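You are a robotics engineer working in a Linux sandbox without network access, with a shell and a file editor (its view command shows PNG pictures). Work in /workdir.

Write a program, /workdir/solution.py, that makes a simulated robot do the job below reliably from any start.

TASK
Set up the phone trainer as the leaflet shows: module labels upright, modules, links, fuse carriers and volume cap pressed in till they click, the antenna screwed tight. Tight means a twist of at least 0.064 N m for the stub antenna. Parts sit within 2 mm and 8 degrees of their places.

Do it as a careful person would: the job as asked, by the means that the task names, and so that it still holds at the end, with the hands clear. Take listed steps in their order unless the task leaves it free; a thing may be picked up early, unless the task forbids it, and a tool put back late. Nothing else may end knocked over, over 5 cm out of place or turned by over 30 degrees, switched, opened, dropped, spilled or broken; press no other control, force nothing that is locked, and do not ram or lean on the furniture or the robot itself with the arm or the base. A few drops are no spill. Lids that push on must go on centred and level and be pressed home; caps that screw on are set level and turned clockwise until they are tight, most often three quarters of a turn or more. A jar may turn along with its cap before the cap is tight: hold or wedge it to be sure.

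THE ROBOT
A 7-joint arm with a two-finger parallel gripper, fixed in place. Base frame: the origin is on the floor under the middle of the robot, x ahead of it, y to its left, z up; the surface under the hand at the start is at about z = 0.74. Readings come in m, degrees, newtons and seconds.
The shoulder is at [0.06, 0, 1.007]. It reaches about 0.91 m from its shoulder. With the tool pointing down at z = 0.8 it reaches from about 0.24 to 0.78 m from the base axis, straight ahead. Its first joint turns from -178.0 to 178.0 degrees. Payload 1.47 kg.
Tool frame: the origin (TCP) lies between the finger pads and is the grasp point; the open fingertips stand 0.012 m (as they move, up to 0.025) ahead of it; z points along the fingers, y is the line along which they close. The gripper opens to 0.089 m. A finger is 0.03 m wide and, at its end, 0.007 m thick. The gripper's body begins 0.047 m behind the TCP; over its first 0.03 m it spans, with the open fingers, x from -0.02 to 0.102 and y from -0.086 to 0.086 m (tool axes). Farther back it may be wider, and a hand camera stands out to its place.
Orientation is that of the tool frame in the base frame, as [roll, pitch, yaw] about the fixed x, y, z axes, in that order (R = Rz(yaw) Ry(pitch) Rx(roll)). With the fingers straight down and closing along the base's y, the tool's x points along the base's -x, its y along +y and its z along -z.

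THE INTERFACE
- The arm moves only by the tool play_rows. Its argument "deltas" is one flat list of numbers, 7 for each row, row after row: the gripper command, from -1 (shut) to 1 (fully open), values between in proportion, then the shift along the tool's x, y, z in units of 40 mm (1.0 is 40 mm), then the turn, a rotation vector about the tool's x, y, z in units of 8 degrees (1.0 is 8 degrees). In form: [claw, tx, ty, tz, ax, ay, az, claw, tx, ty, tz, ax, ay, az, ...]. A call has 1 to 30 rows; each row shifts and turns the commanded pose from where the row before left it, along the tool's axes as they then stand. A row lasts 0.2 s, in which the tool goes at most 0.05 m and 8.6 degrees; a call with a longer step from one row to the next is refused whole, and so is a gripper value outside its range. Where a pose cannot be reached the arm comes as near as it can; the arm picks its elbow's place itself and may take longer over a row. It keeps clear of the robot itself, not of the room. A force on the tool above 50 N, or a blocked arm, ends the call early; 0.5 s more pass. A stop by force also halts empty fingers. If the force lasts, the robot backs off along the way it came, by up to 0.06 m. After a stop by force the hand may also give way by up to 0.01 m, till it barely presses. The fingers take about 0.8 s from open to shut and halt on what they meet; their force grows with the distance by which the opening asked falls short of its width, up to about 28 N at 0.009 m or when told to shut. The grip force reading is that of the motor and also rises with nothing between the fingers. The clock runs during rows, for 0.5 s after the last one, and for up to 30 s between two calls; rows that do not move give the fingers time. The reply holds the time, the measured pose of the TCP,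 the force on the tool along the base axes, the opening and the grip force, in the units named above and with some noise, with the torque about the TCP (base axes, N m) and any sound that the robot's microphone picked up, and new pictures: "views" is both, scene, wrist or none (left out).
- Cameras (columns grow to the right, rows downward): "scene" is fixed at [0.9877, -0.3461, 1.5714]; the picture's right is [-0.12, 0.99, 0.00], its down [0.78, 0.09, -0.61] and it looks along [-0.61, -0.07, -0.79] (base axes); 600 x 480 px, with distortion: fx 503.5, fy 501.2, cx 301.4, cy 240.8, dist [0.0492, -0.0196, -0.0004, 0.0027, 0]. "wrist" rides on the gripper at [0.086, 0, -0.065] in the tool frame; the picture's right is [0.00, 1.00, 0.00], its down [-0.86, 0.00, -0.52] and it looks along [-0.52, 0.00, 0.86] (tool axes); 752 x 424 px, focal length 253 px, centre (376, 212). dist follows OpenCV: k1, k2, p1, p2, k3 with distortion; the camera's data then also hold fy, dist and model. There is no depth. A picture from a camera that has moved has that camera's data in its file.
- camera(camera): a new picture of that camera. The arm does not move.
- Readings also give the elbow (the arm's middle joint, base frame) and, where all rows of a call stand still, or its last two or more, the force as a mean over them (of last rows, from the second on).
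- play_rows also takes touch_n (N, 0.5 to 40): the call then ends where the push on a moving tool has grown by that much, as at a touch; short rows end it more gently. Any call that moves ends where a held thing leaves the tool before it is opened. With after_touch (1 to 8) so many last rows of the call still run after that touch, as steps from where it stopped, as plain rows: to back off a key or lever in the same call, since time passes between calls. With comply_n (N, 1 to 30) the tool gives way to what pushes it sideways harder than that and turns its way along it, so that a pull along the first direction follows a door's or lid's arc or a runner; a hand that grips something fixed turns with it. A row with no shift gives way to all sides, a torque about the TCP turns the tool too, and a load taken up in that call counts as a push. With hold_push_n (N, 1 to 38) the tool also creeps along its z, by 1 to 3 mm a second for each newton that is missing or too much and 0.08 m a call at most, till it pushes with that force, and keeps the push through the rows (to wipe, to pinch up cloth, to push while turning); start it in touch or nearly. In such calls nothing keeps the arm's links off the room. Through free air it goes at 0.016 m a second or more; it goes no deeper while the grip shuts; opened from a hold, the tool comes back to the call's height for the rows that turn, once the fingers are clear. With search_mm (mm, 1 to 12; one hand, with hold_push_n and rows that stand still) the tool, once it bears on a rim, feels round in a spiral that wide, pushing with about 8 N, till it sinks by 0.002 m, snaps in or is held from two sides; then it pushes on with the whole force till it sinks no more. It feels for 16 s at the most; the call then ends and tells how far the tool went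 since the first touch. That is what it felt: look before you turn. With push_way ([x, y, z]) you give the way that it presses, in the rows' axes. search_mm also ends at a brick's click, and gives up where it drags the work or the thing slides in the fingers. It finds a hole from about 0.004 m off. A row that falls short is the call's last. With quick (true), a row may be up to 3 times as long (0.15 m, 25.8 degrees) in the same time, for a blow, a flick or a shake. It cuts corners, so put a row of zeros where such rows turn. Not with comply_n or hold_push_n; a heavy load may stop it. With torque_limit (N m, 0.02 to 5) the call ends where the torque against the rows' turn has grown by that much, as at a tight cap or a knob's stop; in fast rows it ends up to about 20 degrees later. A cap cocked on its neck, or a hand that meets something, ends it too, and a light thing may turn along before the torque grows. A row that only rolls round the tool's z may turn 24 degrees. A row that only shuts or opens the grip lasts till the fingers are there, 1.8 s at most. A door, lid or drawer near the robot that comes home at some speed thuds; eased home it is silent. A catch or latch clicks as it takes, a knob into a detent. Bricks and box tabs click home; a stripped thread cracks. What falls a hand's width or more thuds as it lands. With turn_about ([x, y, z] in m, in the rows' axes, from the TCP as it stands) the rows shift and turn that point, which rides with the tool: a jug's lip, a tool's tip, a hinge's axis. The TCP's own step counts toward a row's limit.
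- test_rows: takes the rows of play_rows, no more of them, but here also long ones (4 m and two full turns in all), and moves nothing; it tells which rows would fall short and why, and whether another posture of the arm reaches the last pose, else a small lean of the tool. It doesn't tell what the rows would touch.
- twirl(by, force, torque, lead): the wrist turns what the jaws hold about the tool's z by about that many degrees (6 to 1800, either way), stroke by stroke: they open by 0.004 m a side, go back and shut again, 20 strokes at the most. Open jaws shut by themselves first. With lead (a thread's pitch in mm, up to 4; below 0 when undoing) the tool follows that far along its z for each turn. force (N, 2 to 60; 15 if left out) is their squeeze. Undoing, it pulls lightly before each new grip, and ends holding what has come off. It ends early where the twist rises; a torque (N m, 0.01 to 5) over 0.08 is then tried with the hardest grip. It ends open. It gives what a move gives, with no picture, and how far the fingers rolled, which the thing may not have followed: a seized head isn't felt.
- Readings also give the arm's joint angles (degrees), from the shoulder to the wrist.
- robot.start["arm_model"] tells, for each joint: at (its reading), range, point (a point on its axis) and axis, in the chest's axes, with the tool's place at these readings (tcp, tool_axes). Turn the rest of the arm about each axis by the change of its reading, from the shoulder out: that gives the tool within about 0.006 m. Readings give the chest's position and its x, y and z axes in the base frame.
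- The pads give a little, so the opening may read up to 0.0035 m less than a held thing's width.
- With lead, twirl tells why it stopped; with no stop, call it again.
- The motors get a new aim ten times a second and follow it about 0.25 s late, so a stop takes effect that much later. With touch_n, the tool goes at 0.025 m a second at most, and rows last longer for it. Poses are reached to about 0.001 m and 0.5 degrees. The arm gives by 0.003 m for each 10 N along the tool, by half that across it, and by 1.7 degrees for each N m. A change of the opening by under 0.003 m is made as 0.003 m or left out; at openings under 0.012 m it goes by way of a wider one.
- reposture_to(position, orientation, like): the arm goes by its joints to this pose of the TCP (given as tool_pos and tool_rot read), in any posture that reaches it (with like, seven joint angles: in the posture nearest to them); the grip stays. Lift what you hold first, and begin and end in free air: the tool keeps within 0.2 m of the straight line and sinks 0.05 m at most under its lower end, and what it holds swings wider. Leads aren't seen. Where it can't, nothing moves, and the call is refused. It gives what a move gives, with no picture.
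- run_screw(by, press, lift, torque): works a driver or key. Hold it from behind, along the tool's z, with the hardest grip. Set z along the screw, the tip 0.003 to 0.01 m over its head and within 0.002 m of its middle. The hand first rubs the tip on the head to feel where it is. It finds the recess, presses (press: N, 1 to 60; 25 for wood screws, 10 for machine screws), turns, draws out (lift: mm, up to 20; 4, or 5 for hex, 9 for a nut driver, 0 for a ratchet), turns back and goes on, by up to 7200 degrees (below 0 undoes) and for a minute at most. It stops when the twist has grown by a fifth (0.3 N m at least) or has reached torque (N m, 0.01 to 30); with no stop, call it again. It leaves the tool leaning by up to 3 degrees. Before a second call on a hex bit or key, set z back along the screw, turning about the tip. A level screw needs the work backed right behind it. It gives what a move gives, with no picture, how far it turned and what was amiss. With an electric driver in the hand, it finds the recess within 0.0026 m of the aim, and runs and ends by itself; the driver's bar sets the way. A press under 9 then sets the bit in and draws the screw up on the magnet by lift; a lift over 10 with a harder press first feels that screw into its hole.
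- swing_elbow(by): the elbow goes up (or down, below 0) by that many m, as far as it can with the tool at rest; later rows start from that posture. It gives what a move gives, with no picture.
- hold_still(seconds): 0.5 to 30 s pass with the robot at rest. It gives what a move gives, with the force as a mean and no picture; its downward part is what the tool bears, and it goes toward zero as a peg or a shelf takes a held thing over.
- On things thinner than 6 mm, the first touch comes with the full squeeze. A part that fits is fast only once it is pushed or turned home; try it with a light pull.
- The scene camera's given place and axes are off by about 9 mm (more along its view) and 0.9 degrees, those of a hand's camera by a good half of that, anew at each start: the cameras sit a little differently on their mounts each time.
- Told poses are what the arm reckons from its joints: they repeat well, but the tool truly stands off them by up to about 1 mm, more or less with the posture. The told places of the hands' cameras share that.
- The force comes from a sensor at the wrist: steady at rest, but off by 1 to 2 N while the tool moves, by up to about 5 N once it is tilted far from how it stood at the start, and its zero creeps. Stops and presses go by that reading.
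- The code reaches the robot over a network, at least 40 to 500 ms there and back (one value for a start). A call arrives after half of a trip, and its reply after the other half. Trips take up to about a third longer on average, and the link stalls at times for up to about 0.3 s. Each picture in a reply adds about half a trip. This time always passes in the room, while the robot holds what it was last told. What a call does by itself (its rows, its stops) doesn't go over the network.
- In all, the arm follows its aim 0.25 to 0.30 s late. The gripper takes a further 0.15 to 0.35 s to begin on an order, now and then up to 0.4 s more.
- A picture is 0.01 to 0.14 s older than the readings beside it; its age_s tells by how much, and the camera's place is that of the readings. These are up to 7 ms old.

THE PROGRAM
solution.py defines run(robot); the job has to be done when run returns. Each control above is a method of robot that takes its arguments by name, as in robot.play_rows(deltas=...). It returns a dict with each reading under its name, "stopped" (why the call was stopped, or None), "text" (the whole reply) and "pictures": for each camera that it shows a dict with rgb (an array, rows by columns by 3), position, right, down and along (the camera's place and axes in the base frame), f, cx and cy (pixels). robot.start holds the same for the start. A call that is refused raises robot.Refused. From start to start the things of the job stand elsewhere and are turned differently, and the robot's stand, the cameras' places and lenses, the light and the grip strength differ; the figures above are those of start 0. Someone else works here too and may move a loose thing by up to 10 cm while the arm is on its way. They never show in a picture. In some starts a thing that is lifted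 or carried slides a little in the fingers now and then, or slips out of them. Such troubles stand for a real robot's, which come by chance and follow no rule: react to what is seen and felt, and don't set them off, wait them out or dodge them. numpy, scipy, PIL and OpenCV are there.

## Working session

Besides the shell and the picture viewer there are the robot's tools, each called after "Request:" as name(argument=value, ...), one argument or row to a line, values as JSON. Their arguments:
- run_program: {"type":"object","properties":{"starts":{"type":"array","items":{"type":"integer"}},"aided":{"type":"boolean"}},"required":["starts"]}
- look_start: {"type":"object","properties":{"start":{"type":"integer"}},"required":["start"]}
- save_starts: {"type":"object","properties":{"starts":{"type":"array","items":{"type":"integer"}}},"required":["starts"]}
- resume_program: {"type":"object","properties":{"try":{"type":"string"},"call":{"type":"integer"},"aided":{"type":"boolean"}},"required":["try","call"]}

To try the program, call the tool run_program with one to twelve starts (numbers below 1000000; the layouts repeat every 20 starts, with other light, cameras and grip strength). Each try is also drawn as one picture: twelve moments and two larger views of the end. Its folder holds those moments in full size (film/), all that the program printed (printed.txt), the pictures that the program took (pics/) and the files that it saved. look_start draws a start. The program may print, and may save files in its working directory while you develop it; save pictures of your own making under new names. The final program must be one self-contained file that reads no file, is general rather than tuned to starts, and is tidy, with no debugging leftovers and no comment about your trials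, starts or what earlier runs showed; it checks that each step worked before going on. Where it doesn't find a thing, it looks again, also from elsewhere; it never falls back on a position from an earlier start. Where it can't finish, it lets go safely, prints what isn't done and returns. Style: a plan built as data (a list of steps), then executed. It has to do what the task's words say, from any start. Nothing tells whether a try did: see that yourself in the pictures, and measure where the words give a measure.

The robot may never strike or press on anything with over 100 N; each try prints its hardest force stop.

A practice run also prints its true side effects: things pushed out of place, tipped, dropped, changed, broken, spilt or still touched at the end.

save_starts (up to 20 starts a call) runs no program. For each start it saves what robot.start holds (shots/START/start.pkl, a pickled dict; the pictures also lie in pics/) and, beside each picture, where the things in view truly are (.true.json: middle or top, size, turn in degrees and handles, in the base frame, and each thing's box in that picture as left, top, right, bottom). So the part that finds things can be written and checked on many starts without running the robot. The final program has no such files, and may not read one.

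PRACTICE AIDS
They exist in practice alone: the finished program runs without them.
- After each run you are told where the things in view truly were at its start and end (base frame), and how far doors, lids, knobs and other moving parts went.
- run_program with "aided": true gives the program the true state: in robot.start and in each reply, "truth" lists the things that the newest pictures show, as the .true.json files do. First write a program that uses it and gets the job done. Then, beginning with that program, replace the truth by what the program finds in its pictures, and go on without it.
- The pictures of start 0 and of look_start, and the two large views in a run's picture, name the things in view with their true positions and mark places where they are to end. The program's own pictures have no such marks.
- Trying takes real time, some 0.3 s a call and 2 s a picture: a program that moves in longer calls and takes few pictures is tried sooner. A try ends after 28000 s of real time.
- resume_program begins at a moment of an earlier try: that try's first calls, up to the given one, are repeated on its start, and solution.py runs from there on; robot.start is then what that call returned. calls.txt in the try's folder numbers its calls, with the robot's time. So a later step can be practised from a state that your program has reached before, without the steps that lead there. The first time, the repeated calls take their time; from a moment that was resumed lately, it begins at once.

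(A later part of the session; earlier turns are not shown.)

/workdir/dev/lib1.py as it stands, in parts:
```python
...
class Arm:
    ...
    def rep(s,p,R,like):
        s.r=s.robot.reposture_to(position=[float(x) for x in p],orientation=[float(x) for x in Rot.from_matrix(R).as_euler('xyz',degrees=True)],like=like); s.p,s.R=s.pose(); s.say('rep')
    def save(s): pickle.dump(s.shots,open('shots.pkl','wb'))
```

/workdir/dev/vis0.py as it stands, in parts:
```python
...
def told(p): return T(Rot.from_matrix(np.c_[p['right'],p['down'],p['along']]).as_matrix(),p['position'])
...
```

View /workdir/dev/a.png

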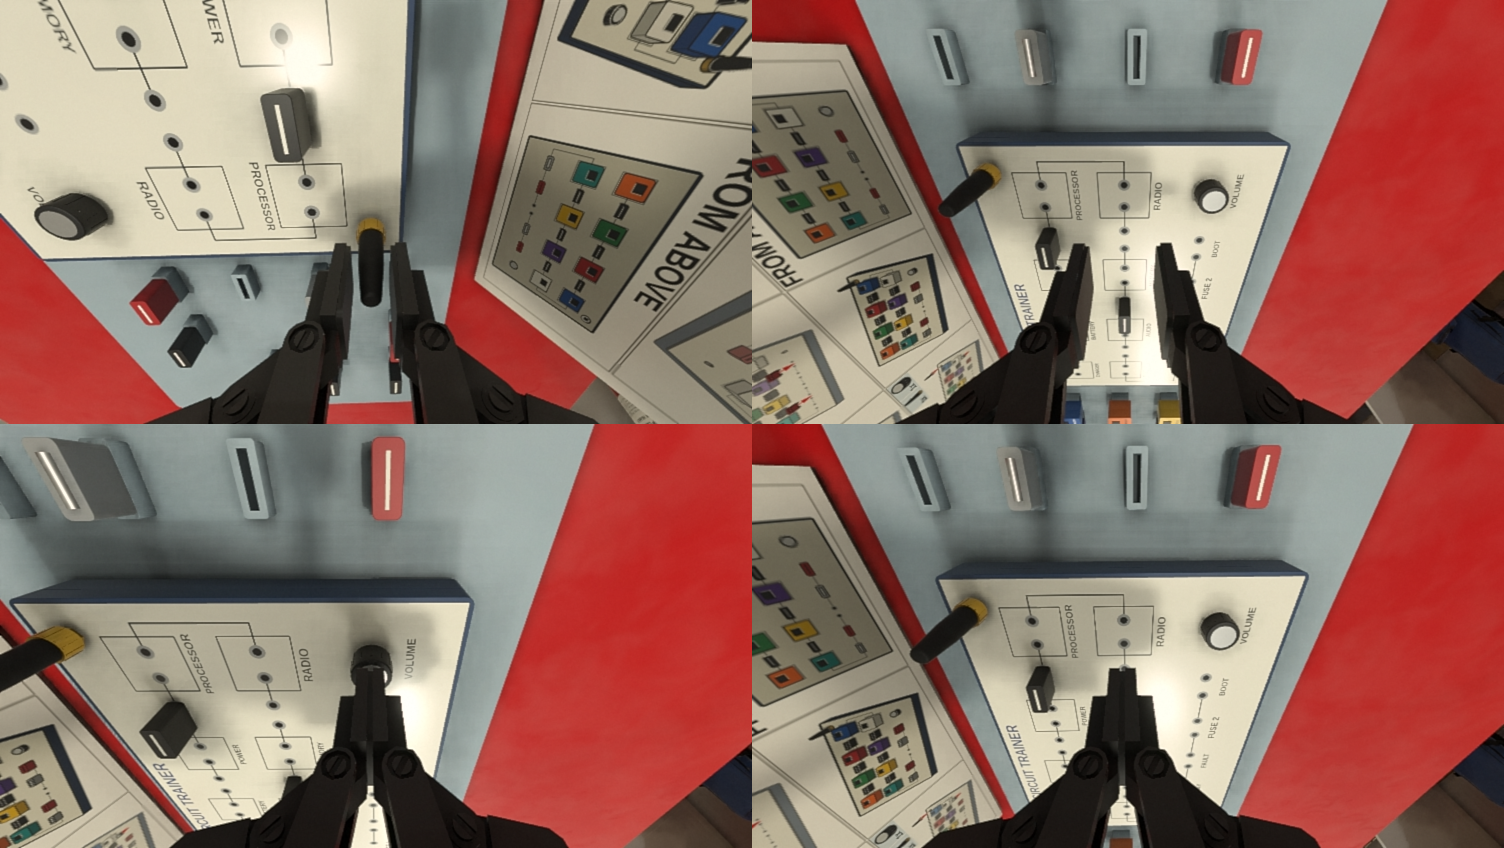

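```bash
mkdir -p /workdir/src; cd /workdir; cat > src/a_base.py <<'E'
"""Sets up the phone trainer as its leaflet shows.

PLAN lists the leaflet's steps. The program finds the panel and the leaflet,
calibrates the hand camera on the panel's sockets, and then takes each step:
it finds the part, grips it, measures it in the fingers, sets it on its place
and presses it till it clicks, or screws it tight.

Poses are 4 x 4 matrices; lengths are in metres. The panel's frame lies in the
middle of its face, x along the rows and y toward the heading. A part's frame
lies in the middle of its body's underside, x along its pins and z up.
"""
from collections import namedtuple

import cv2
import numpy as np
from scipy.optimize import least_squares, linear_sum_assignment
from scipy.spatial import ConvexHull
from scipy.spatial.transform import Rotation

# ---------------------------------------------------------------- the job

Step = namedtuple("Step", "number kind colour place")

ROWS = (0.062, 0.0, -0.064)
MODULE_COLUMNS = (-0.126, -0.042, 0.042, 0.126)
LINK_COLUMNS = (-0.084, 0.0, 0.084)
FRONT_ROW = {"FUSE 1": -0.126, "KEY": -0.076, "FAULT": -0.026, "FUSE 2": 0.024, "BOOT": 0.074}
VOLUME_SHAFT = (0.130, -0.064)
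ANTENNA_STUD = (0.146, 0.096)

PLAN = [
    Step(2, "module", "blue", (MODULE_COLUMNS[3], ROWS[0])),
    Step(2, "module", "orange", (MODULE_COLUMNS[0], ROWS[0])),
    Step(2, "module", "green", (MODULE_COLUMNS[1], ROWS[0])),
    Step(2, "module", "red", (MODULE_COLUMNS[2], ROWS[0])),
    Step(3, "module", "purple", (MODULE_COLUMNS[2], ROWS[1])),
    Step(3, "module", "teal", (MODULE_COLUMNS[0], ROWS[1])),
    Step(3, "module", "yellow", (MODULE_COLUMNS[1], ROWS[1])),
    Step(3, "module", "white", (MODULE_COLUMNS[3], ROWS[1])),
    *(Step(4, "link", "black", (x, y)) for y in ROWS[:2] for x in LINK_COLUMNS),
    Step(5, "link", "red", (FRONT_ROW["KEY"], ROWS[2])),
    Step(5, "link", "red", (FRONT_ROW["BOOT"], ROWS[2])),
    Step(6, "fuse carrier", "grey", (FRONT_ROW["FUSE 1"], ROWS[2])),
    Step(6, "fuse carrier", "grey", (FRONT_ROW["FUSE 2"], ROWS[2])),
    Step(7, "volume cap", "black", VOLUME_SHAFT),
    Step(7, "antenna", "black", ANTENNA_STUD),
]

PIN_OFFSET = 0.0095
PIN_LENGTH = 0.011
PANEL_FACE = (0.330, 0.226)
PANEL_HEIGHT = 0.029
SOCKETS = np.array([
    (x + side * PIN_OFFSET, y, 0.0)
    for y, columns in zip(ROWS, (MODULE_COLUMNS + LINK_COLUMNS,) * 2 + (FRONT_ROW.values(),))
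    for x in columns for side in (-1, 1)])

UP = np.array([0.0, 0.0, 1.0])


class Trouble(Exception):
    """Something did not go as planned; the step may be tried again."""


# ---------------------------------------------------------------- poses

def pose_of(rotation=np.eye(3), position=(0, 0, 0)):
    pose = np.eye(4)
    pose[:3, :3], pose[:3, 3] = rotation, position
    return pose


def shift(x, y, z):
    return pose_of(position=(x, y, z))


def turn(axis, degrees):
    return pose_of(Rotation.from_euler(axis, degrees, degrees=True).as_matrix())


def motion(six):
    """The pose for a shift and a rotation vector."""
    return pose_of(cv2.Rodrigues(np.asarray(six[3:6], float))[0], six[:3])


def six_of(pose):
    return np.r_[pose[:3, 3], Rotation.from_matrix(pose[:3, :3]).as_rotvec()]


def inverse(pose):
    return pose_of(pose[:3, :3].T, -pose[:3, :3].T @ pose[:3, 3])


def apply(pose, points):
    return np.asarray(points) @ pose[:3, :3].T + pose[:3, 3]


def raised(pose, height):
    return shift(0, 0, height) @ pose


def level(position, yaw):
    return shift(*position) @ turn("z", yaw)


def yaw_of(pose):
    return np.degrees(np.arctan2(pose[1, 0], pose[0, 0]))


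def distance(a, b):
    return np.linalg.norm(a[:3, 3] - b[:3, 3])


def angle(a, b):
    return np.degrees(np.linalg.norm(six_of(inverse(a) @ b)[3:]))


def between(a, b, share):
    rotation = a[:3, :3] @ motion(six_of(inverse(a) @ b) * share)[:3, :3]
    return pose_of(rotation, a[:3, 3] + share * (b[:3, 3] - a[:3, 3]))


def unit(vectors):
    return vectors / np.maximum(np.linalg.norm(vectors, axis=-1, keepdims=True), 1e-12)
E
cat > src/b_shapes.py <<'E'
# ---------------------------------------------------------------- shapes

def outline(length, width, radius, z, x=0.0, y=0.0, spacing=0.0015):
    """Points round a rounded rectangle, counter-clockwise."""
    points = []
    half = np.array([length / 2 - radius, width / 2 - radius])
    corners = half * [(1, 1), (-1, 1), (-1, -1), (1, -1), (1, 1)]
    for k in range(4):
        arc = (k + np.linspace(0, 1, 9 if half.max() < 1e-6 else 3)) * np.pi / 2
        rim = radius * np.c_[np.cos(arc), np.sin(arc)]
        points.extend(corners[k] + rim[:-1])
        count = int(np.ceil(np.linalg.norm(corners[k + 1] - corners[k]) / spacing - 1e-6))
        points.extend(np.linspace(corners[k], corners[k + 1], count, endpoint=False) + rim[-1])
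    points = np.array(points) + (x, y)
    return np.c_[points, np.full(len(points), z)]


def circle(radius, z, x=0.0):
    return outline(2 * radius, 2 * radius, radius, z, x)


class Hull:
    """A convex body, as the planes that bound it."""

    def __init__(self, points):
        self.points = np.asarray(points, float)
        self.planes = np.unique(ConvexHull(self.points).equations.round(6), axis=0)

    def gap(self, points):
        """About how far points lie outside; below 0 they are inside."""
        return (points @ self.planes[:, :3].T + self.planes[:, 3]).max(-1)

    def hides(self, points, eye):
        """Whether the body stands between each point and the eye."""
        outside = points @ self.planes[:, :3].T + self.planes[:, 3] + 0.0002
        rate = (eye - points) @ self.planes[:, :3].T
        crossing = -outside / np.where(np.abs(rate) < 1e-12, 1e-12, rate)
        enters = np.where(rate < 0, crossing, 0.0).max(1)
        leaves = np.where(rate >= 0, crossing, 1.0).min(1)
        return np.maximum(enters, 0) < leaves


def box(xs, ys, zs):
    return Hull([(x, y, z) for x in xs for y in ys for z in zs])


class Shape:
    """A thing as upright solids (lower rim, upper rim) and marks on its top.

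    A mark is an outline and a sign: 1 where it is brighter than what lies
    round it, -1 where it is darker, 0 where that is not known.
    """

    def __init__(self, solids, marks=()):
        self.solids, self.marks = solids, marks
        self.hulls = [Hull(np.vstack(rims)) for rims in solids]
        self.points = np.vstack([hull.points for hull in self.hulls]) if solids else None

    def edges(self, eye):
        """Points on the edges seen from an eye, with their tangents and signs."""
        found = []

        def add(ring, seen, sign=0):
            following = np.roll(ring, -1, 0)
            signs = np.full((len(ring), 1), sign)
            found.append(np.c_[(ring + following) / 2, unit(following - ring), signs][seen])

        for lower, upper in self.solids:
            outward = np.cross(np.roll(lower, -1, 0) - lower, upper - lower)
            facing = np.sum(outward * (eye - lower), 1) > 0
            add(upper, facing | (eye[2] > upper[0, 2]))
            add(lower, facing | (eye[2] < lower[0, 2]))
            for k in np.flatnonzero(facing != np.roll(facing, 1)):
                count = max(int(np.linalg.norm(upper[k] - lower[k]) / 0.002), 1)
                line = np.linspace(lower[k], upper[k], count + 2)[1:-1]
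                found.append(np.c_[line, np.tile(np.r_[unit(upper[k] - lower[k]), 0], (count, 1))])
        for ring, sign in self.marks:
            add(ring, np.full(len(ring), eye[2] > ring[0, 2]), sign)
        found = np.vstack(found)
        for hull in self.hulls:
            found = found[~hull.hides(found[:, :3], eye)]
        return found[:, :3], found[:, 3:6], found[:, 6]


def prism(length, width, radius, top):
    return outline(length, width, radius, 0.0), outline(length, width, radius, top)


# top: the height of its top face; foot: how far it reaches below its underside;
# sides: its sizes along x and y; repeat: the turn after which it looks the same;
# seat: how high its underside ends over the panel.
Kind = namedtuple("Kind", "shape top foot sides repeat seat")

KINDS = {
    "module": Kind(
        Shape([prism(0.036, 0.036, 0.003, 0.023)], [(outline(0.016, 0.013, 0.0002, 0.0237, y=0.006), -1)]),
        0.023, PIN_LENGTH, (0.036, 0.036), 360, 0.0),
    "link": Kind(
        Shape([prism(0.027, 0.012, 0.0025, 0.022)], [(outline(0.020, 0.0022, 0.0002, 0.0222), 1)]),
        0.022, PIN_LENGTH, (0.027, 0.012), 180, 0.0),
    "fuse carrier": Kind(
        Shape([prism(0.027, 0.012, 0.0025, 0.022)], [(outline(0.020, 0.004, 0.0002, 0.0225), 0)]),
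        0.022, PIN_LENGTH, (0.027, 0.012), 180, 0.0),
    "volume cap": Kind(
        Shape([(circle(0.011, 0.0), circle(0.0105, 0.015))], [(circle(0.0083, 0.015), 1)]),
        0.015, 0.0, (0.022, 0.022), 0, 0.001),
    "antenna": Kind(
        Shape([(circle(0.008, 0.0), circle(0.008, 0.009)), (circle(0.0065, 0.009), circle(0.005, 0.052))]),
        0.052, 0.0, (0.0115, 0.0115), 0, 0.003),
}

PANEL = Shape([], [(outline(*PANEL_FACE, 0.001, 0.0, spacing=0.005), 1)])
E
cat > src/c_vision.py <<'E'
# ---------------------------------------------------------------- pictures

class View:
    """A picture with its camera's pose; mount corrects the pose as told."""

    def __init__(self, picture, mount=np.eye(4)):
        axes = np.c_[picture["right"], picture["down"], picture["along"]]
        self.told = pose_of(Rotation.from_matrix(axes).as_matrix(), picture["position"])
        self.pose = self.told @ mount
        self.focal = np.array([picture["f"], picture.get("fy", picture["f"])])
        self.centre = np.array([picture["cx"], picture["cy"]]) - 0.5
        rgb = np.ascontiguousarray(picture["rgb"])
        if picture.get("dist") is not None:
            matrix = np.diag([*self.focal, 1.0])
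            matrix[:2, 2] = self.centre
            rgb = cv2.undistort(rgb, matrix, np.asarray(picture["dist"], float))
        self.rgb = cv2.GaussianBlur(rgb.astype(np.float32), (0, 0), 0.6)
        self.blockers = []

    @property
    def eye(self):
        return self.pose[:3, 3]

    def project(self, points, pose=None):
        local = apply(inverse(self.pose if pose is None else pose), points)
        return self.centre + self.focal * local[..., :2] / np.maximum(local[..., 2:], 1e-3)

    def on_plane(self, pixels, z):
        """Where the rays through pixels meet a level plane."""
        flat = (np.asarray(pixels, float) - self.centre) / self.focal
        rays = np.concatenate([flat, np.ones_like(flat[..., :1])], -1) @ self.pose[:3, :3].T
        return self.eye + rays * (z - self.eye[2]) / np.minimum(rays[..., 2:], -1e-3)

    def holds(self, pixels, border=2):
        size = np.array(self.rgb.shape[1::-1])
        return np.all((pixels >= border) & (pixels <= size - 1 - border), -1)

    def sees(self, points):
        """Whether points lie in the picture and behind none of the known things."""
        seen = self.holds(self.project(points))
        for hull, pose in self.blockers:
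            local = inverse(pose)
            seen &= ~hull.hides(apply(local, points), apply(local, self.eye))
        return seen

    def colours(self, pixels):
        pixels = np.asarray(pixels, np.float32)
        grid = pixels if pixels.ndim == 3 else pixels[None]
        values = cv2.remap(self.rgb, grid[..., 0], grid[..., 1], cv2.INTER_LINEAR,
                           borderMode=cv2.BORDER_REPLICATE)
        return values if pixels.ndim == 3 else values[0]

    def plan_view(self, frame, xs, ys):
        """The picture laid onto a frame's plane, and where it has content."""
        pixels = self.project(apply(frame, np.dstack([*np.meshgrid(xs, ys), np.zeros((len(ys), len(xs)))])))
        return self.colours(pixels), self.holds(pixels)


def peak_offset(before, at, after):
    return 0.5 * (before - after) / np.minimum(before - 2 * at + after, -1e-9)


def match_edges(view, shape, pose, reach):
    """Looks across each of a shape's edges for the picture's edge.

    Gives the edge points in the shape's frame, the edges' normals in the
    picture, how far along them the picture's edges lie, and their weights.
    """
    points, tangents, signs = shape.edges(apply(inverse(pose), view.eye))
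    seen = view.sees(apply(pose, points))
    points, tangents, signs = points[seen], tangents[seen], signs[seen]
    if not len(points):
        return points, np.zeros((0, 2)), np.zeros(0), np.zeros(0)
    pixels = view.project(apply(pose, points))
    along = unit(view.project(apply(pose, points + 0.0005 * tangents)) - pixels)
    normals = np.c_[along[:, 1], -along[:, 0]]
    steps = np.arange(-reach - 1.5, reach + 1.6, 0.5)
    across = pixels[:, None] + steps[:, None] * normals[:, None]
    profile = sum(view.colours(across + side * along[:, None]) for side in (-1, 0, 1)) / 3
    change = (profile[:, 4:] - profile[:, :-4]) / (profile[:, 4:] + profile[:, :-4] + 80).mean(2, keepdims=True)
    strength = np.where(signs[:, None] == 0, np.sqrt((change ** 2).mean(2)), signs[:, None] * change.mean(2))
    steps = steps[3:-3]
    inner = strength[:, 1:-1]
    peaks = (inner >= strength[:, :-2]) & (inner > strength[:, 2:])
    merit = peaks * np.sqrt(np.maximum(inner, 0)) * np.exp(-0.5 * (steps / reach) ** 2)
    best, rows = merit.argmax(1), np.arange(len(points))
    around = [strength[rows, best + k] for k in range(3)]
    offsets = steps[best] + 0.5 * np.clip(peak_offset(*around), -1, 1)
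    weights = np.clip((around[1] - 0.012) / 0.05, 0, 1) * peaks[rows, best]
    return points, normals, offsets, weights


def fit_shape(view, shape, pose, spread, reaches=(5, 3, 2, 1.5, 1.5), frame=None, anchors=None):
    """Moves a shape's pose till its edges lie on the picture's.

    spread tells how far it may be off: three shifts and three turns (degrees)
    along the axes of frame. anchors are points of the shape with the pixels at
    which they were seen. Gives the pose and the share of its edges that fit.
    """
    pivot = pose_of((pose if frame is None else frame)[:3, :3], pose[:3, 3])
    rest = inverse(pivot) @ pose
    scale = np.r_[spread[:3], np.radians(spread[3:])]
    state, support = np.zeros(6), 0.0

    def placed(values):
        return pivot @ motion(values * scale) @ rest

    for reach in reaches:
        points, normals, offsets, weights = match_edges(view, shape, placed(state), reach)
        if len(points) < 6:
            return pose, 0.0
        targets = view.project(apply(placed(state), points)) + offsets[:, None] * normals
        if anchors is not None and len(anchors[0]):
            points = np.vstack([points, np.repeat(anchors[0], 2, 0)])
            targets = np.vstack([targets, np.repeat(anchors[1], 2, 0)])
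            normals = np.vstack([normals, np.tile(np.eye(2), (len(anchors[0]), 1))])
            weights = np.r_[weights, np.full(2 * len(anchors[0]), 8.0)]

        def misses(values):
            return np.sum((view.project(apply(placed(values), points)) - targets) * normals, 1)

        miss = misses(state)
        slopes = np.stack([(misses(state + 0.01 * step) - miss) / 0.01 for step in np.eye(6)], 1)
        change = np.zeros(6)
        for width in (0.6 * reach, 0.35 * reach, 0.3 * reach):
            trust = weights / (1 + ((miss + slopes @ change) / width) ** 2) ** 2
            change = np.linalg.solve(slopes.T @ (trust[:, None] * slopes) + np.eye(6),
                                     -slopes.T @ (trust * miss) - state)
        state += change
        left = (miss + slopes @ change)[:len(offsets)]
        support = np.mean(np.minimum(2 * weights[:len(offsets)], 1) * (np.abs(left) < 0.8))
    return placed(state), support


# ---------------------------------------------------------------- the panel

def rough_panel(view, z, around, span):
    """The panel's likeliest pose in a picture, but for a half turn, and its merit."""
    cell = 0.004
    steps = np.arange(-span - 0.22, span + 0.22, cell)
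    rgb, inside = view.plan_view(shift(*around[:2], z), steps, steps)
    pale = rgb.min(2)
    pale[~inside] = np.median(pale[inside]) if inside.any() else 0
    x, y = np.meshgrid(*[np.arange(-54, 55) * cell] * 2)
    best = (0.0, None)
    for yaw in range(0, 180, 3):
        c, s = np.cos(np.radians(yaw)), np.sin(np.radians(yaw))
        beyond = np.maximum(np.abs(c * x + s * y) - PANEL_FACE[0] / 2, np.abs(c * y - s * x) - PANEL_FACE[1] / 2)
        face, rim = (beyond < 0) & (beyond > -0.016), (beyond > 0) & (beyond < 0.010)
        kernel = (face / face.sum() - rim / rim.sum()).astype(np.float32)
        merit = cv2.matchTemplate(np.log(pale + 40), kernel, cv2.TM_CCORR)
        merit *= (pale[54:-54, 54:-54] > 0)
        row, column = np.unravel_index(merit.argmax(), merit.shape)
        if merit[row, column] > best[0]:
            best = merit[row, column], level((around[0] + steps[column + 54], around[1] + steps[row + 54], z), yaw)
    return best[1], best[0]


def find_sockets(view, panel, reach):
    """The free sockets that show near their places: their points and pixels."""
    cell, half = 0.0004, 15
    slack = int(reach / cell)
    radius = np.hypot(*np.meshgrid(*[np.arange(-half, half + 1) * cell] * 2))
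    pattern = cv2.GaussianBlur(np.digitize(radius, (0.0024, 0.0043)).astype(np.float32) ** 0.75, (0, 0), 1.2)
    steps = np.arange(-half - slack, half + slack + 1) * cell
    points, pixels = [], []
    for socket in SOCKETS[view.sees(apply(panel, SOCKETS))]:
        rgb, inside = view.plan_view(panel @ shift(*socket), steps, steps)
        if not inside.all():
            continue
        merit = cv2.matchTemplate(rgb.mean(2), pattern, cv2.TM_CCOEFF_NORMED)
        row, column = np.unravel_index(merit.argmax(), merit.shape)
        if merit[row, column] > 0.87 and 0 < row < 2 * slack and 0 < column < 2 * slack:
            dx = column - slack + peak_offset(*merit[row, column - 1:column + 2])
            dy = row - slack + peak_offset(*merit[row - 1:row + 2, column])
            points.append(socket)
            pixels.append(view.project(apply(panel, socket + (dx * cell, dy * cell, 0))))
    return np.reshape(points, (-1, 3)), np.reshape(pixels, (-1, 2))


def calibrate(views, sightings, panel):
    """The hand camera's true place on its mount and the panel's pose, from sockets seen in several views."""
    def unpack(values):
        return motion(values[:6]), level(panel[:3, 3] + values[6:9], yaw_of(panel) + np.degrees(values[9]))

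    def misses(values):
        mount, place = unpack(values)
        slack = values[10:].reshape(-1, 6)
        seen = [view.project(apply(place, points), view.told @ mount @ motion(off)) - pixels
                for view, (points, pixels), off in zip(views, sightings, slack)]
        return np.r_[np.vstack(seen).ravel() / 0.15, values[:3] / 0.005,
                     (slack / np.repeat([0.0003, 0.001], 3)).ravel()]

    result = least_squares(misses, np.zeros(10 + 6 * len(views)), loss="soft_l1", x_scale=0.001)
    return (*unpack(result.x), np.median(np.abs(result.fun)) * 0.15)
E
cat > dev/load.py <<'E'
import pickle, json, time, glob, os, sys
for f in sorted(glob.glob('/workdir/src/[a-y]_*.py')): exec(compile(open(f).read(),f,'exec'))
np.set_printoptions(suppress=True,precision=2,linewidth=170)
def draw(view,items,zoom=4,half=70,centre=None):
    px0=view.project(apply(items[0][1],(0,0,.01))) if centre is None else np.array(centre)
    M=np.array([[zoom,0,-zoom*(px0[0]-half)],[0,zoom,-zoom*(px0[1]-half)]],float)
    im=cv2.warpAffine((255*(np.clip(view.rgb,0,255)/255)**.75)[:,:,::-1].astype('u1'),M,(int(2*half*zoom),)*2,flags=cv2.INTER_CUBIC)
    for shape,pose in items:
        pts,n,o,w=match_edges(view,shape,pose,1.5)
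        for p,oo,ww in zip(view.project(apply(pose,pts)),o,w):
            q=M@np.r_[p,1]; cv2.circle(im,(int(round(q[0])),int(round(q[1]))),1,(0,255,0) if ww>.3 and abs(oo)<.8 else (255,0,255),-1)
    return im
def grid(ims,n):
    ims=list(ims)
    while len(ims)%n: ims.append(ims[0]*0)
    return np.vstack([np.hstack(ims[k:k+n]) for k in range(0,len(ims),n)])
def tool_of(r): return pose_of(Rotation.from_euler('xyz',r['tool_rot'],degrees=True).as_matrix(),r['tool_pos'])
E
cat > dev/t1.py <<'E'
exec(open('dev/load.py').read())
for s in range(20):
    d=pickle.load(open(f'shots/{s}/start.pkl','rb')); t=json.load(open(f'shots/{s}/pics/000_scene.true.json'))['things'][0]
    v=View(d['pictures']['scene']); t0=time.time()
    p,m=rough_panel(v,.77,(.3,-.3),.6)
    print(s,(p[:2,3]-t['centre'][:2])*1e3,yaw_of(p)-t['yaw'],round(m,2),round(time.time()-t0,2))
S=pickle.load(open('runs/004_start3/shots.pkl','rb'))
vs=[View(S[k]['pictures']['wrist']) for k in ('c0','c1','c2','c3','c4','c5','c6')]
p,m=rough_panel(vs[0],.77,(.41,-.48),.06); print(p[:3,3],yaw_of(p),m)
p,su=fit_shape(vs[0],PANEL,p,(.01,.01,.01,1,1,3),(10,6,3,2)); print(p[:3,3]*1e3,yaw_of(p),su)
sight=[find_sockets(v,p,.006) for v in vs]; print([len(x[0]) for x in sight])
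for sel in ([0,1,2,3,4,5,6],[0,1,2,3,5],[0,1,3,5],[0,1,2,4,6],[1,2,3,4,5]):
    t0=time.time(); mount,pp,e=calibrate([vs[k] for k in sel],[sight[k] for k in sel],p); print(sel,six_of(mount)*1e3,pp[:3,3]*1e3,yaw_of(pp),e,time.time()-t0)
mount,pp,e=calibrate(vs,sight,p); pickle.dump((mount,pp),open('dev/cal3b.pkl','wb'))
for v in vs:
    v.pose=v.told@mount
    q,su=fit_shape(v,PANEL,pp,(.002,.002,.001,.1,.1,.3),(3,2,1.5),anchors=find_sockets(v,pp,.002))
    pts,n,o,w=match_edges(v,PANEL,q,2)
    X=apply(inverse(q),v.on_plane(v.project(apply(q,pts))+o[:,None]*n,q[2,3]))
    sel=[(pts[:,0]>.1649),(pts[:,0]<-.1649),(pts[:,1]>.1129),(pts[:,1]<-.1129)]
    print(six_of(inverse(pp)@q)*1e3,su,np.array([np.median(X[s&(w>.5),k//2])*1e3 if (s&(w>.5)).any() else 0 for k,s in enumerate(sel)]))
E
python3 dev/t1.py
```

```text
0 [1. 8.] -0.9999999999999929 0.49 0.17
1 [226. 244.] 90.0 0.49 0.11
2 [-13.  11.] 1.000000000000007 0.45 0.11
3 [ -6. -12.] 7.105427357601002e-15 0.5 0.11
4 [-2. -4.] 7.105427357601002e-15 0.47 0.09
5 [250. 232.] 90.0 0.44 0.11
6 [-2. -4.] 1.000000000000007 0.62 0.1
7 [233. 240.] 90.0 0.45 0.11
8 [-207.  282.] 90.0 0.44 0.1
9 [-18.  -4.] 7.105427357601002e-15 0.55 0.1
10 [ 6. -4.] 7.105427357601002e-15 0.55 0.1
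11 [-10.   0.] 7.105427357601002e-15 0.52 0.1
12 [-2.  4.] 7.105427357601002e-15 0.52 0.1
13 [-6.  0.] 7.105427357601002e-15 0.47 0.09
14 [-10.  16.] 7.105427357601002e-15 0.57 0.1
15 [10. -4.] 7.105427357601002e-15 0.5 0.1
16 [ 6. -4.] 7.105427357601002e-15 0.46 0.1
17 [ 6. 12.] 7.105427357601002e-15 0.48 0.1
18 [18. -8.] 7.105427357601002e-15 0.47 0.1
19 [-10.  32.] 7.105427357601002e-15 0.49 0.11
[ 0.4  -0.46  0.77] 45.00000000000001 0.4030615
[ 402.68 -467.5   772.84] 45.28706933629859 0.6131154795561147
[0, 0, 0, 0, 0, 0, 0]
[0, 1, 2, 3, 4, 5, 6] [0. 0. 0. 0. 0. 0.] [ 402.68 -467.5   772.84] 45.2870693362986 0.0 0.012154340744018555
[0, 1, 2, 3, 5] [0. 0. 0. 0. 0. 0.] [ 402.68 -467.5   772.84] 45.2870693362986 0.0 0.007126331329345703
[0, 1, 3, 5] [0. 0. 0. 0. 0. 0.] [ 402.68 -467.5   772.84] 45.2870693362986 0.0 0.0052683353424072266
[0, 1, 2, 4, 6] [0. 0. 0. 0. 0. 0.] [ 402.68 -467.5   772.84] 45.2870693362986 0.0 0.0068700313568115234
[1, 2, 3, 4, 5] [0. 0. 0. 0. 0. 0.] [ 402.68 -467.5   772.84] 45.2870693362986 0.0 0.006951332092285156
[ 0.95 -0.81  0.16 -1.19 -0.71  3.69] 0.5897890849418169 [ 165.13 -164.85  112.76    0.  ]
[-0.29 -1.48  0.22 -1.09  0.04  1.15] 0.44977538270666106 [ 164.98 -165.03    0.      0.  ]
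[ 1.87  0.51  0.03 -0.77 -0.4   0.25] 0.5245830126634011 [ 164.98 -164.73  112.86    0.  ]
[-0.47  1.42  0.04  0.65  0.02  1.85] 0.32657634972828864 [   0.   -165.34    0.   -112.93]
[-1.33 -0.93 -0.17 -0.11  0.04  1.12] 0.3018867924528302 [ 165.      0.    112.6  -113.35]
[-2.95 -0.22 -1.17 -0.01  0.59 -0.26] 0.13513189970068848 [163.32   0.     0.     0.  ]
[ 0.    0.09 -0.04  0.    0.   -0.05] 0.015000724576604672 [   0.      0.    111.6  -113.01]
```

```bash
cd /workdir; ls; ls src dev runs; cat src/a_base.py; cat src/b_shapes.py
```

```text
dev
pics
runs
shots
solution.py
src
start0
dev:
a.png
b.png
bundle0.py
cal3.pkl
cal3b.pkl
kin.py
kin2.py
leaf.py
leaf0.png
leaf1.png
leaf2.png
lib0.py
lib1.py
load.py
m_scene0.png
m_scene12.png
m_scene18.png
m_scene6.png
m_wrist0.png
m_wrist12.png
m_wrist18.png
m_wrist6.png
t1.py
tri0.py
vis0.py
z1.py
z2.py

runs:
002_start1
003_start3
004_start3
005_start3
006_start3
007_start3

src:
a_base.py
b_shapes.py
c_vision.py
"""Sets up the phone trainer as its leaflet shows.

PLAN lists the leaflet's steps. The program finds the panel and the leaflet,
calibrates the hand camera on the panel's sockets, and then takes each step:
it finds the part, grips it, measures it in the fingers, sets it on its place
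and presses it till it clicks, or screws it tight.

Poses are 4 x 4 matrices; lengths are in metres. The panel's frame lies in the
middle of its face, x along the rows and y toward the heading. A part's frame
lies in the middle of its body's underside, x along its pins and z up.
"""
from collections import namedtuple

import cv2
import numpy as np
from scipy.optimize import least_squares, linear_sum_assignment
from scipy.spatial import ConvexHull
from scipy.spatial.transform import Rotation

# ---------------------------------------------------------------- the job

Step = namedtuple("Step", "number kind colour place")

ROWS = (0.062, 0.0, -0.064)
MODULE_COLUMNS = (-0.126, -0.042, 0.042, 0.126)
LINK_COLUMNS = (-0.084, 0.0, 0.084)
FRONT_ROW = {"FUSE 1": -0.126, "KEY": -0.076, "FAULT": -0.026, "FUSE 2": 0.024, "BOOT": 0.074}
VOLUME_SHAFT = (0.130, -0.064)
ANTENNA_STUD = (0.146, 0.096)

PLAN = [
    Step(2, "module", "blue", (MODULE_COLUMNS[3], ROWS[0])),
    Step(2, "module", "orange", (MODULE_COLUMNS[0], ROWS[0])),
    Step(2, "module", "green", (MODULE_COLUMNS[1], ROWS[0])),
    Step(2, "module", "red", (MODULE_COLUMNS[2], ROWS[0])),
    Step(3, "module", "purple", (MODULE_COLUMNS[2], ROWS[1])),
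    Step(3, "module", "teal", (MODULE_COLUMNS[0], ROWS[1])),
    Step(3, "module", "yellow", (MODULE_COLUMNS[1], ROWS[1])),
    Step(3, "module", "white", (MODULE_COLUMNS[3], ROWS[1])),
    *(Step(4, "link", "black", (x, y)) for y in ROWS[:2] for x in LINK_COLUMNS),
    Step(5, "link", "red", (FRONT_ROW["KEY"], ROWS[2])),
    Step(5, "link", "red", (FRONT_ROW["BOOT"], ROWS[2])),
    Step(6, "fuse carrier", "grey", (FRONT_ROW["FUSE 1"], ROWS[2])),
    Step(6, "fuse carrier", "grey", (FRONT_ROW["FUSE 2"], ROWS[2])),
    Step(7, "volume cap", "black", VOLUME_SHAFT),
    Step(7, "antenna", "black", ANTENNA_STUD),
]

PIN_OFFSET = 0.0095
PIN_LENGTH = 0.011
PANEL_FACE = (0.330, 0.226)
PANEL_HEIGHT = 0.029
SOCKETS = np.array([
    (x + side * PIN_OFFSET, y, 0.0)
    for y, columns in zip(ROWS, (MODULE_COLUMNS + LINK_COLUMNS,) * 2 + (FRONT_ROW.values(),))
    for x in columns for side in (-1, 1)])

UP = np.array([0.0, 0.0, 1.0])


class Trouble(Exception):
    """Something did not go as planned; the step may be tried again."""


# ---------------------------------------------------------------- poses

def pose_of(rotation=np.eye(3), position=(0, 0, 0)):
    pose = np.eye(4)
    pose[:3, :3], pose[:3, 3] = rotation, position
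    return pose


def shift(x, y, z):
    return pose_of(position=(x, y, z))


def turn(axis, degrees):
    return pose_of(Rotation.from_euler(axis, degrees, degrees=True).as_matrix())


def motion(six):
    """The pose for a shift and a rotation vector."""
    return pose_of(cv2.Rodrigues(np.asarray(six[3:6], float))[0], six[:3])


def six_of(pose):
    return np.r_[pose[:3, 3], Rotation.from_matrix(pose[:3, :3]).as_rotvec()]


def inverse(pose):
    return pose_of(pose[:3, :3].T, -pose[:3, :3].T @ pose[:3, 3])


def apply(pose, points):
    return np.asarray(points) @ pose[:3, :3].T + pose[:3, 3]


def raised(pose, height):
    return shift(0, 0, height) @ pose


def level(position, yaw):
    return shift(*position) @ turn("z", yaw)


def yaw_of(pose):
    return np.degrees(np.arctan2(pose[1, 0], pose[0, 0]))


def distance(a, b):
    return np.linalg.norm(a[:3, 3] - b[:3, 3])


def angle(a, b):
    return np.degrees(np.linalg.norm(six_of(inverse(a) @ b)[3:]))


def between(a, b, share):
    rotation = a[:3, :3] @ motion(six_of(inverse(a) @ b) * share)[:3, :3]
    return pose_of(rotation, a[:3, 3] + share * (b[:3, 3] - a[:3, 3]))


def unit(vectors):
    return vectors / np.maximum(np.linalg.norm(vectors, axis=-1, keepdims=True), 1e-12)
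# ---------------------------------------------------------------- shapes

def outline(length, width, radius, z, x=0.0, y=0.0, spacing=0.0015):
    """Points round a rounded rectangle, counter-clockwise."""
    points = []
    half = np.array([length / 2 - radius, width / 2 - radius])
    corners = half * [(1, 1), (-1, 1), (-1, -1), (1, -1), (1, 1)]
    for k in range(4):
        arc = (k + np.linspace(0, 1, 9 if half.max() < 1e-6 else 3)) * np.pi / 2
        rim = radius * np.c_[np.cos(arc), np.sin(arc)]
        points.extend(corners[k] + rim[:-1])
        count = int(np.ceil(np.linalg.norm(corners[k + 1] - corners[k]) / spacing - 1e-6))
        points.extend(np.linspace(corners[k], corners[k + 1], count, endpoint=False) + rim[-1])
    points = np.array(points) + (x, y)
    return np.c_[points, np.full(len(points), z)]


def circle(radius, z, x=0.0):
    return outline(2 * radius, 2 * radius, radius, z, x)


class Hull:
    """A convex body, as the planes that bound it."""

    def __init__(self, points):
        self.points = np.asarray(points, float)
        self.planes = np.unique(ConvexHull(self.points).equations.round(6), axis=0)

    def gap(self, points):
        """About how far points lie outside; below 0 they are inside."""
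        return (points @ self.planes[:, :3].T + self.planes[:, 3]).max(-1)

    def hides(self, points, eye):
        """Whether the body stands between each point and the eye."""
        outside = points @ self.planes[:, :3].T + self.planes[:, 3] + 0.0002
        rate = (eye - points) @ self.planes[:, :3].T
        crossing = -outside / np.where(np.abs(rate) < 1e-12, 1e-12, rate)
        enters = np.where(rate < 0, crossing, 0.0).max(1)
        leaves = np.where(rate >= 0, crossing, 1.0).min(1)
        return np.maximum(enters, 0) < leaves


def box(xs, ys, zs):
    return Hull([(x, y, z) for x in xs for y in ys for z in zs])


class Shape:
    """A thing as upright solids (lower rim, upper rim) and marks on its top.

    A mark is an outline and a sign: 1 where it is brighter than what lies
    round it, -1 where it is darker, 0 where that is not known.
    """

    def __init__(self, solids, marks=()):
        self.solids, self.marks = solids, marks
        self.hulls = [Hull(np.vstack(rims)) for rims in solids]
        self.points = np.vstack([hull.points for hull in self.hulls]) if solids else None

    def edges(self, eye):
        """Points on the edges seen from an eye, with their tangents and signs."""
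        found = []

        def add(ring, seen, sign=0):
            following = np.roll(ring, -1, 0)
            signs = np.full((len(ring), 1), sign)
            found.append(np.c_[(ring + following) / 2, unit(following - ring), signs][seen])

        for lower, upper in self.solids:
            outward = np.cross(np.roll(lower, -1, 0) - lower, upper - lower)
            facing = np.sum(outward * (eye - lower), 1) > 0
            add(upper, facing | (eye[2] > upper[0, 2]))
            add(lower, facing | (eye[2] < lower[0, 2]))
            for k in np.flatnonzero(facing != np.roll(facing, 1)):
                count = max(int(np.linalg.norm(upper[k] - lower[k]) / 0.002), 1)
                line = np.linspace(lower[k], upper[k], count + 2)[1:-1]
                found.append(np.c_[line, np.tile(np.r_[unit(upper[k] - lower[k]), 0], (count, 1))])
        for ring, sign in self.marks:
            add(ring, np.full(len(ring), eye[2] > ring[0, 2]), sign)
        found = np.vstack(found)
        for hull in self.hulls:
            found = found[~hull.hides(found[:, :3], eye)]
        return found[:, :3], found[:, 3:6], found[:, 6]


def prism(length, width, radius, top):
    return outline(length, width, radius, 0.0), outline(length, width, radius, top)


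# top: the height of its top face; foot: how far it reaches below its underside;
# sides: its sizes along x and y; repeat: the turn after which it looks the same;
# seat: how high its underside ends over the panel.
Kind = namedtuple("Kind", "shape top foot sides repeat seat")

KINDS = {
    "module": Kind(
        Shape([prism(0.036, 0.036, 0.003, 0.023)], [(outline(0.016, 0.013, 0.0002, 0.0237, y=0.006), -1)]),
        0.023, PIN_LENGTH, (0.036, 0.036), 360, 0.0),
    "link": Kind(
        Shape([prism(0.027, 0.012, 0.0025, 0.022)], [(outline(0.020, 0.0022, 0.0002, 0.0222), 1)]),
        0.022, PIN_LENGTH, (0.027, 0.012), 180, 0.0),
    "fuse carrier": Kind(
        Shape([prism(0.027, 0.012, 0.0025, 0.022)], [(outline(0.020, 0.004, 0.0002, 0.0225), 0)]),
        0.022, PIN_LENGTH, (0.027, 0.012), 180, 0.0),
    "volume cap": Kind(
        Shape([(circle(0.011, 0.0), circle(0.0105, 0.015))], [(circle(0.0083, 0.015), 1)]),
        0.015, 0.0, (0.022, 0.022), 0, 0.001),
    "antenna": Kind(
        Shape([(circle(0.008, 0.0), circle(0.008, 0.009)), (circle(0.0065, 0.009), circle(0.005, 0.052))]),
        0.052, 0.0, (0.0115, 0.0115), 0, 0.003),
}

PANEL = Shape([], [(outline(*PANEL_FACE, 0.001, 0.0, spacing=0.005), 1)])
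```

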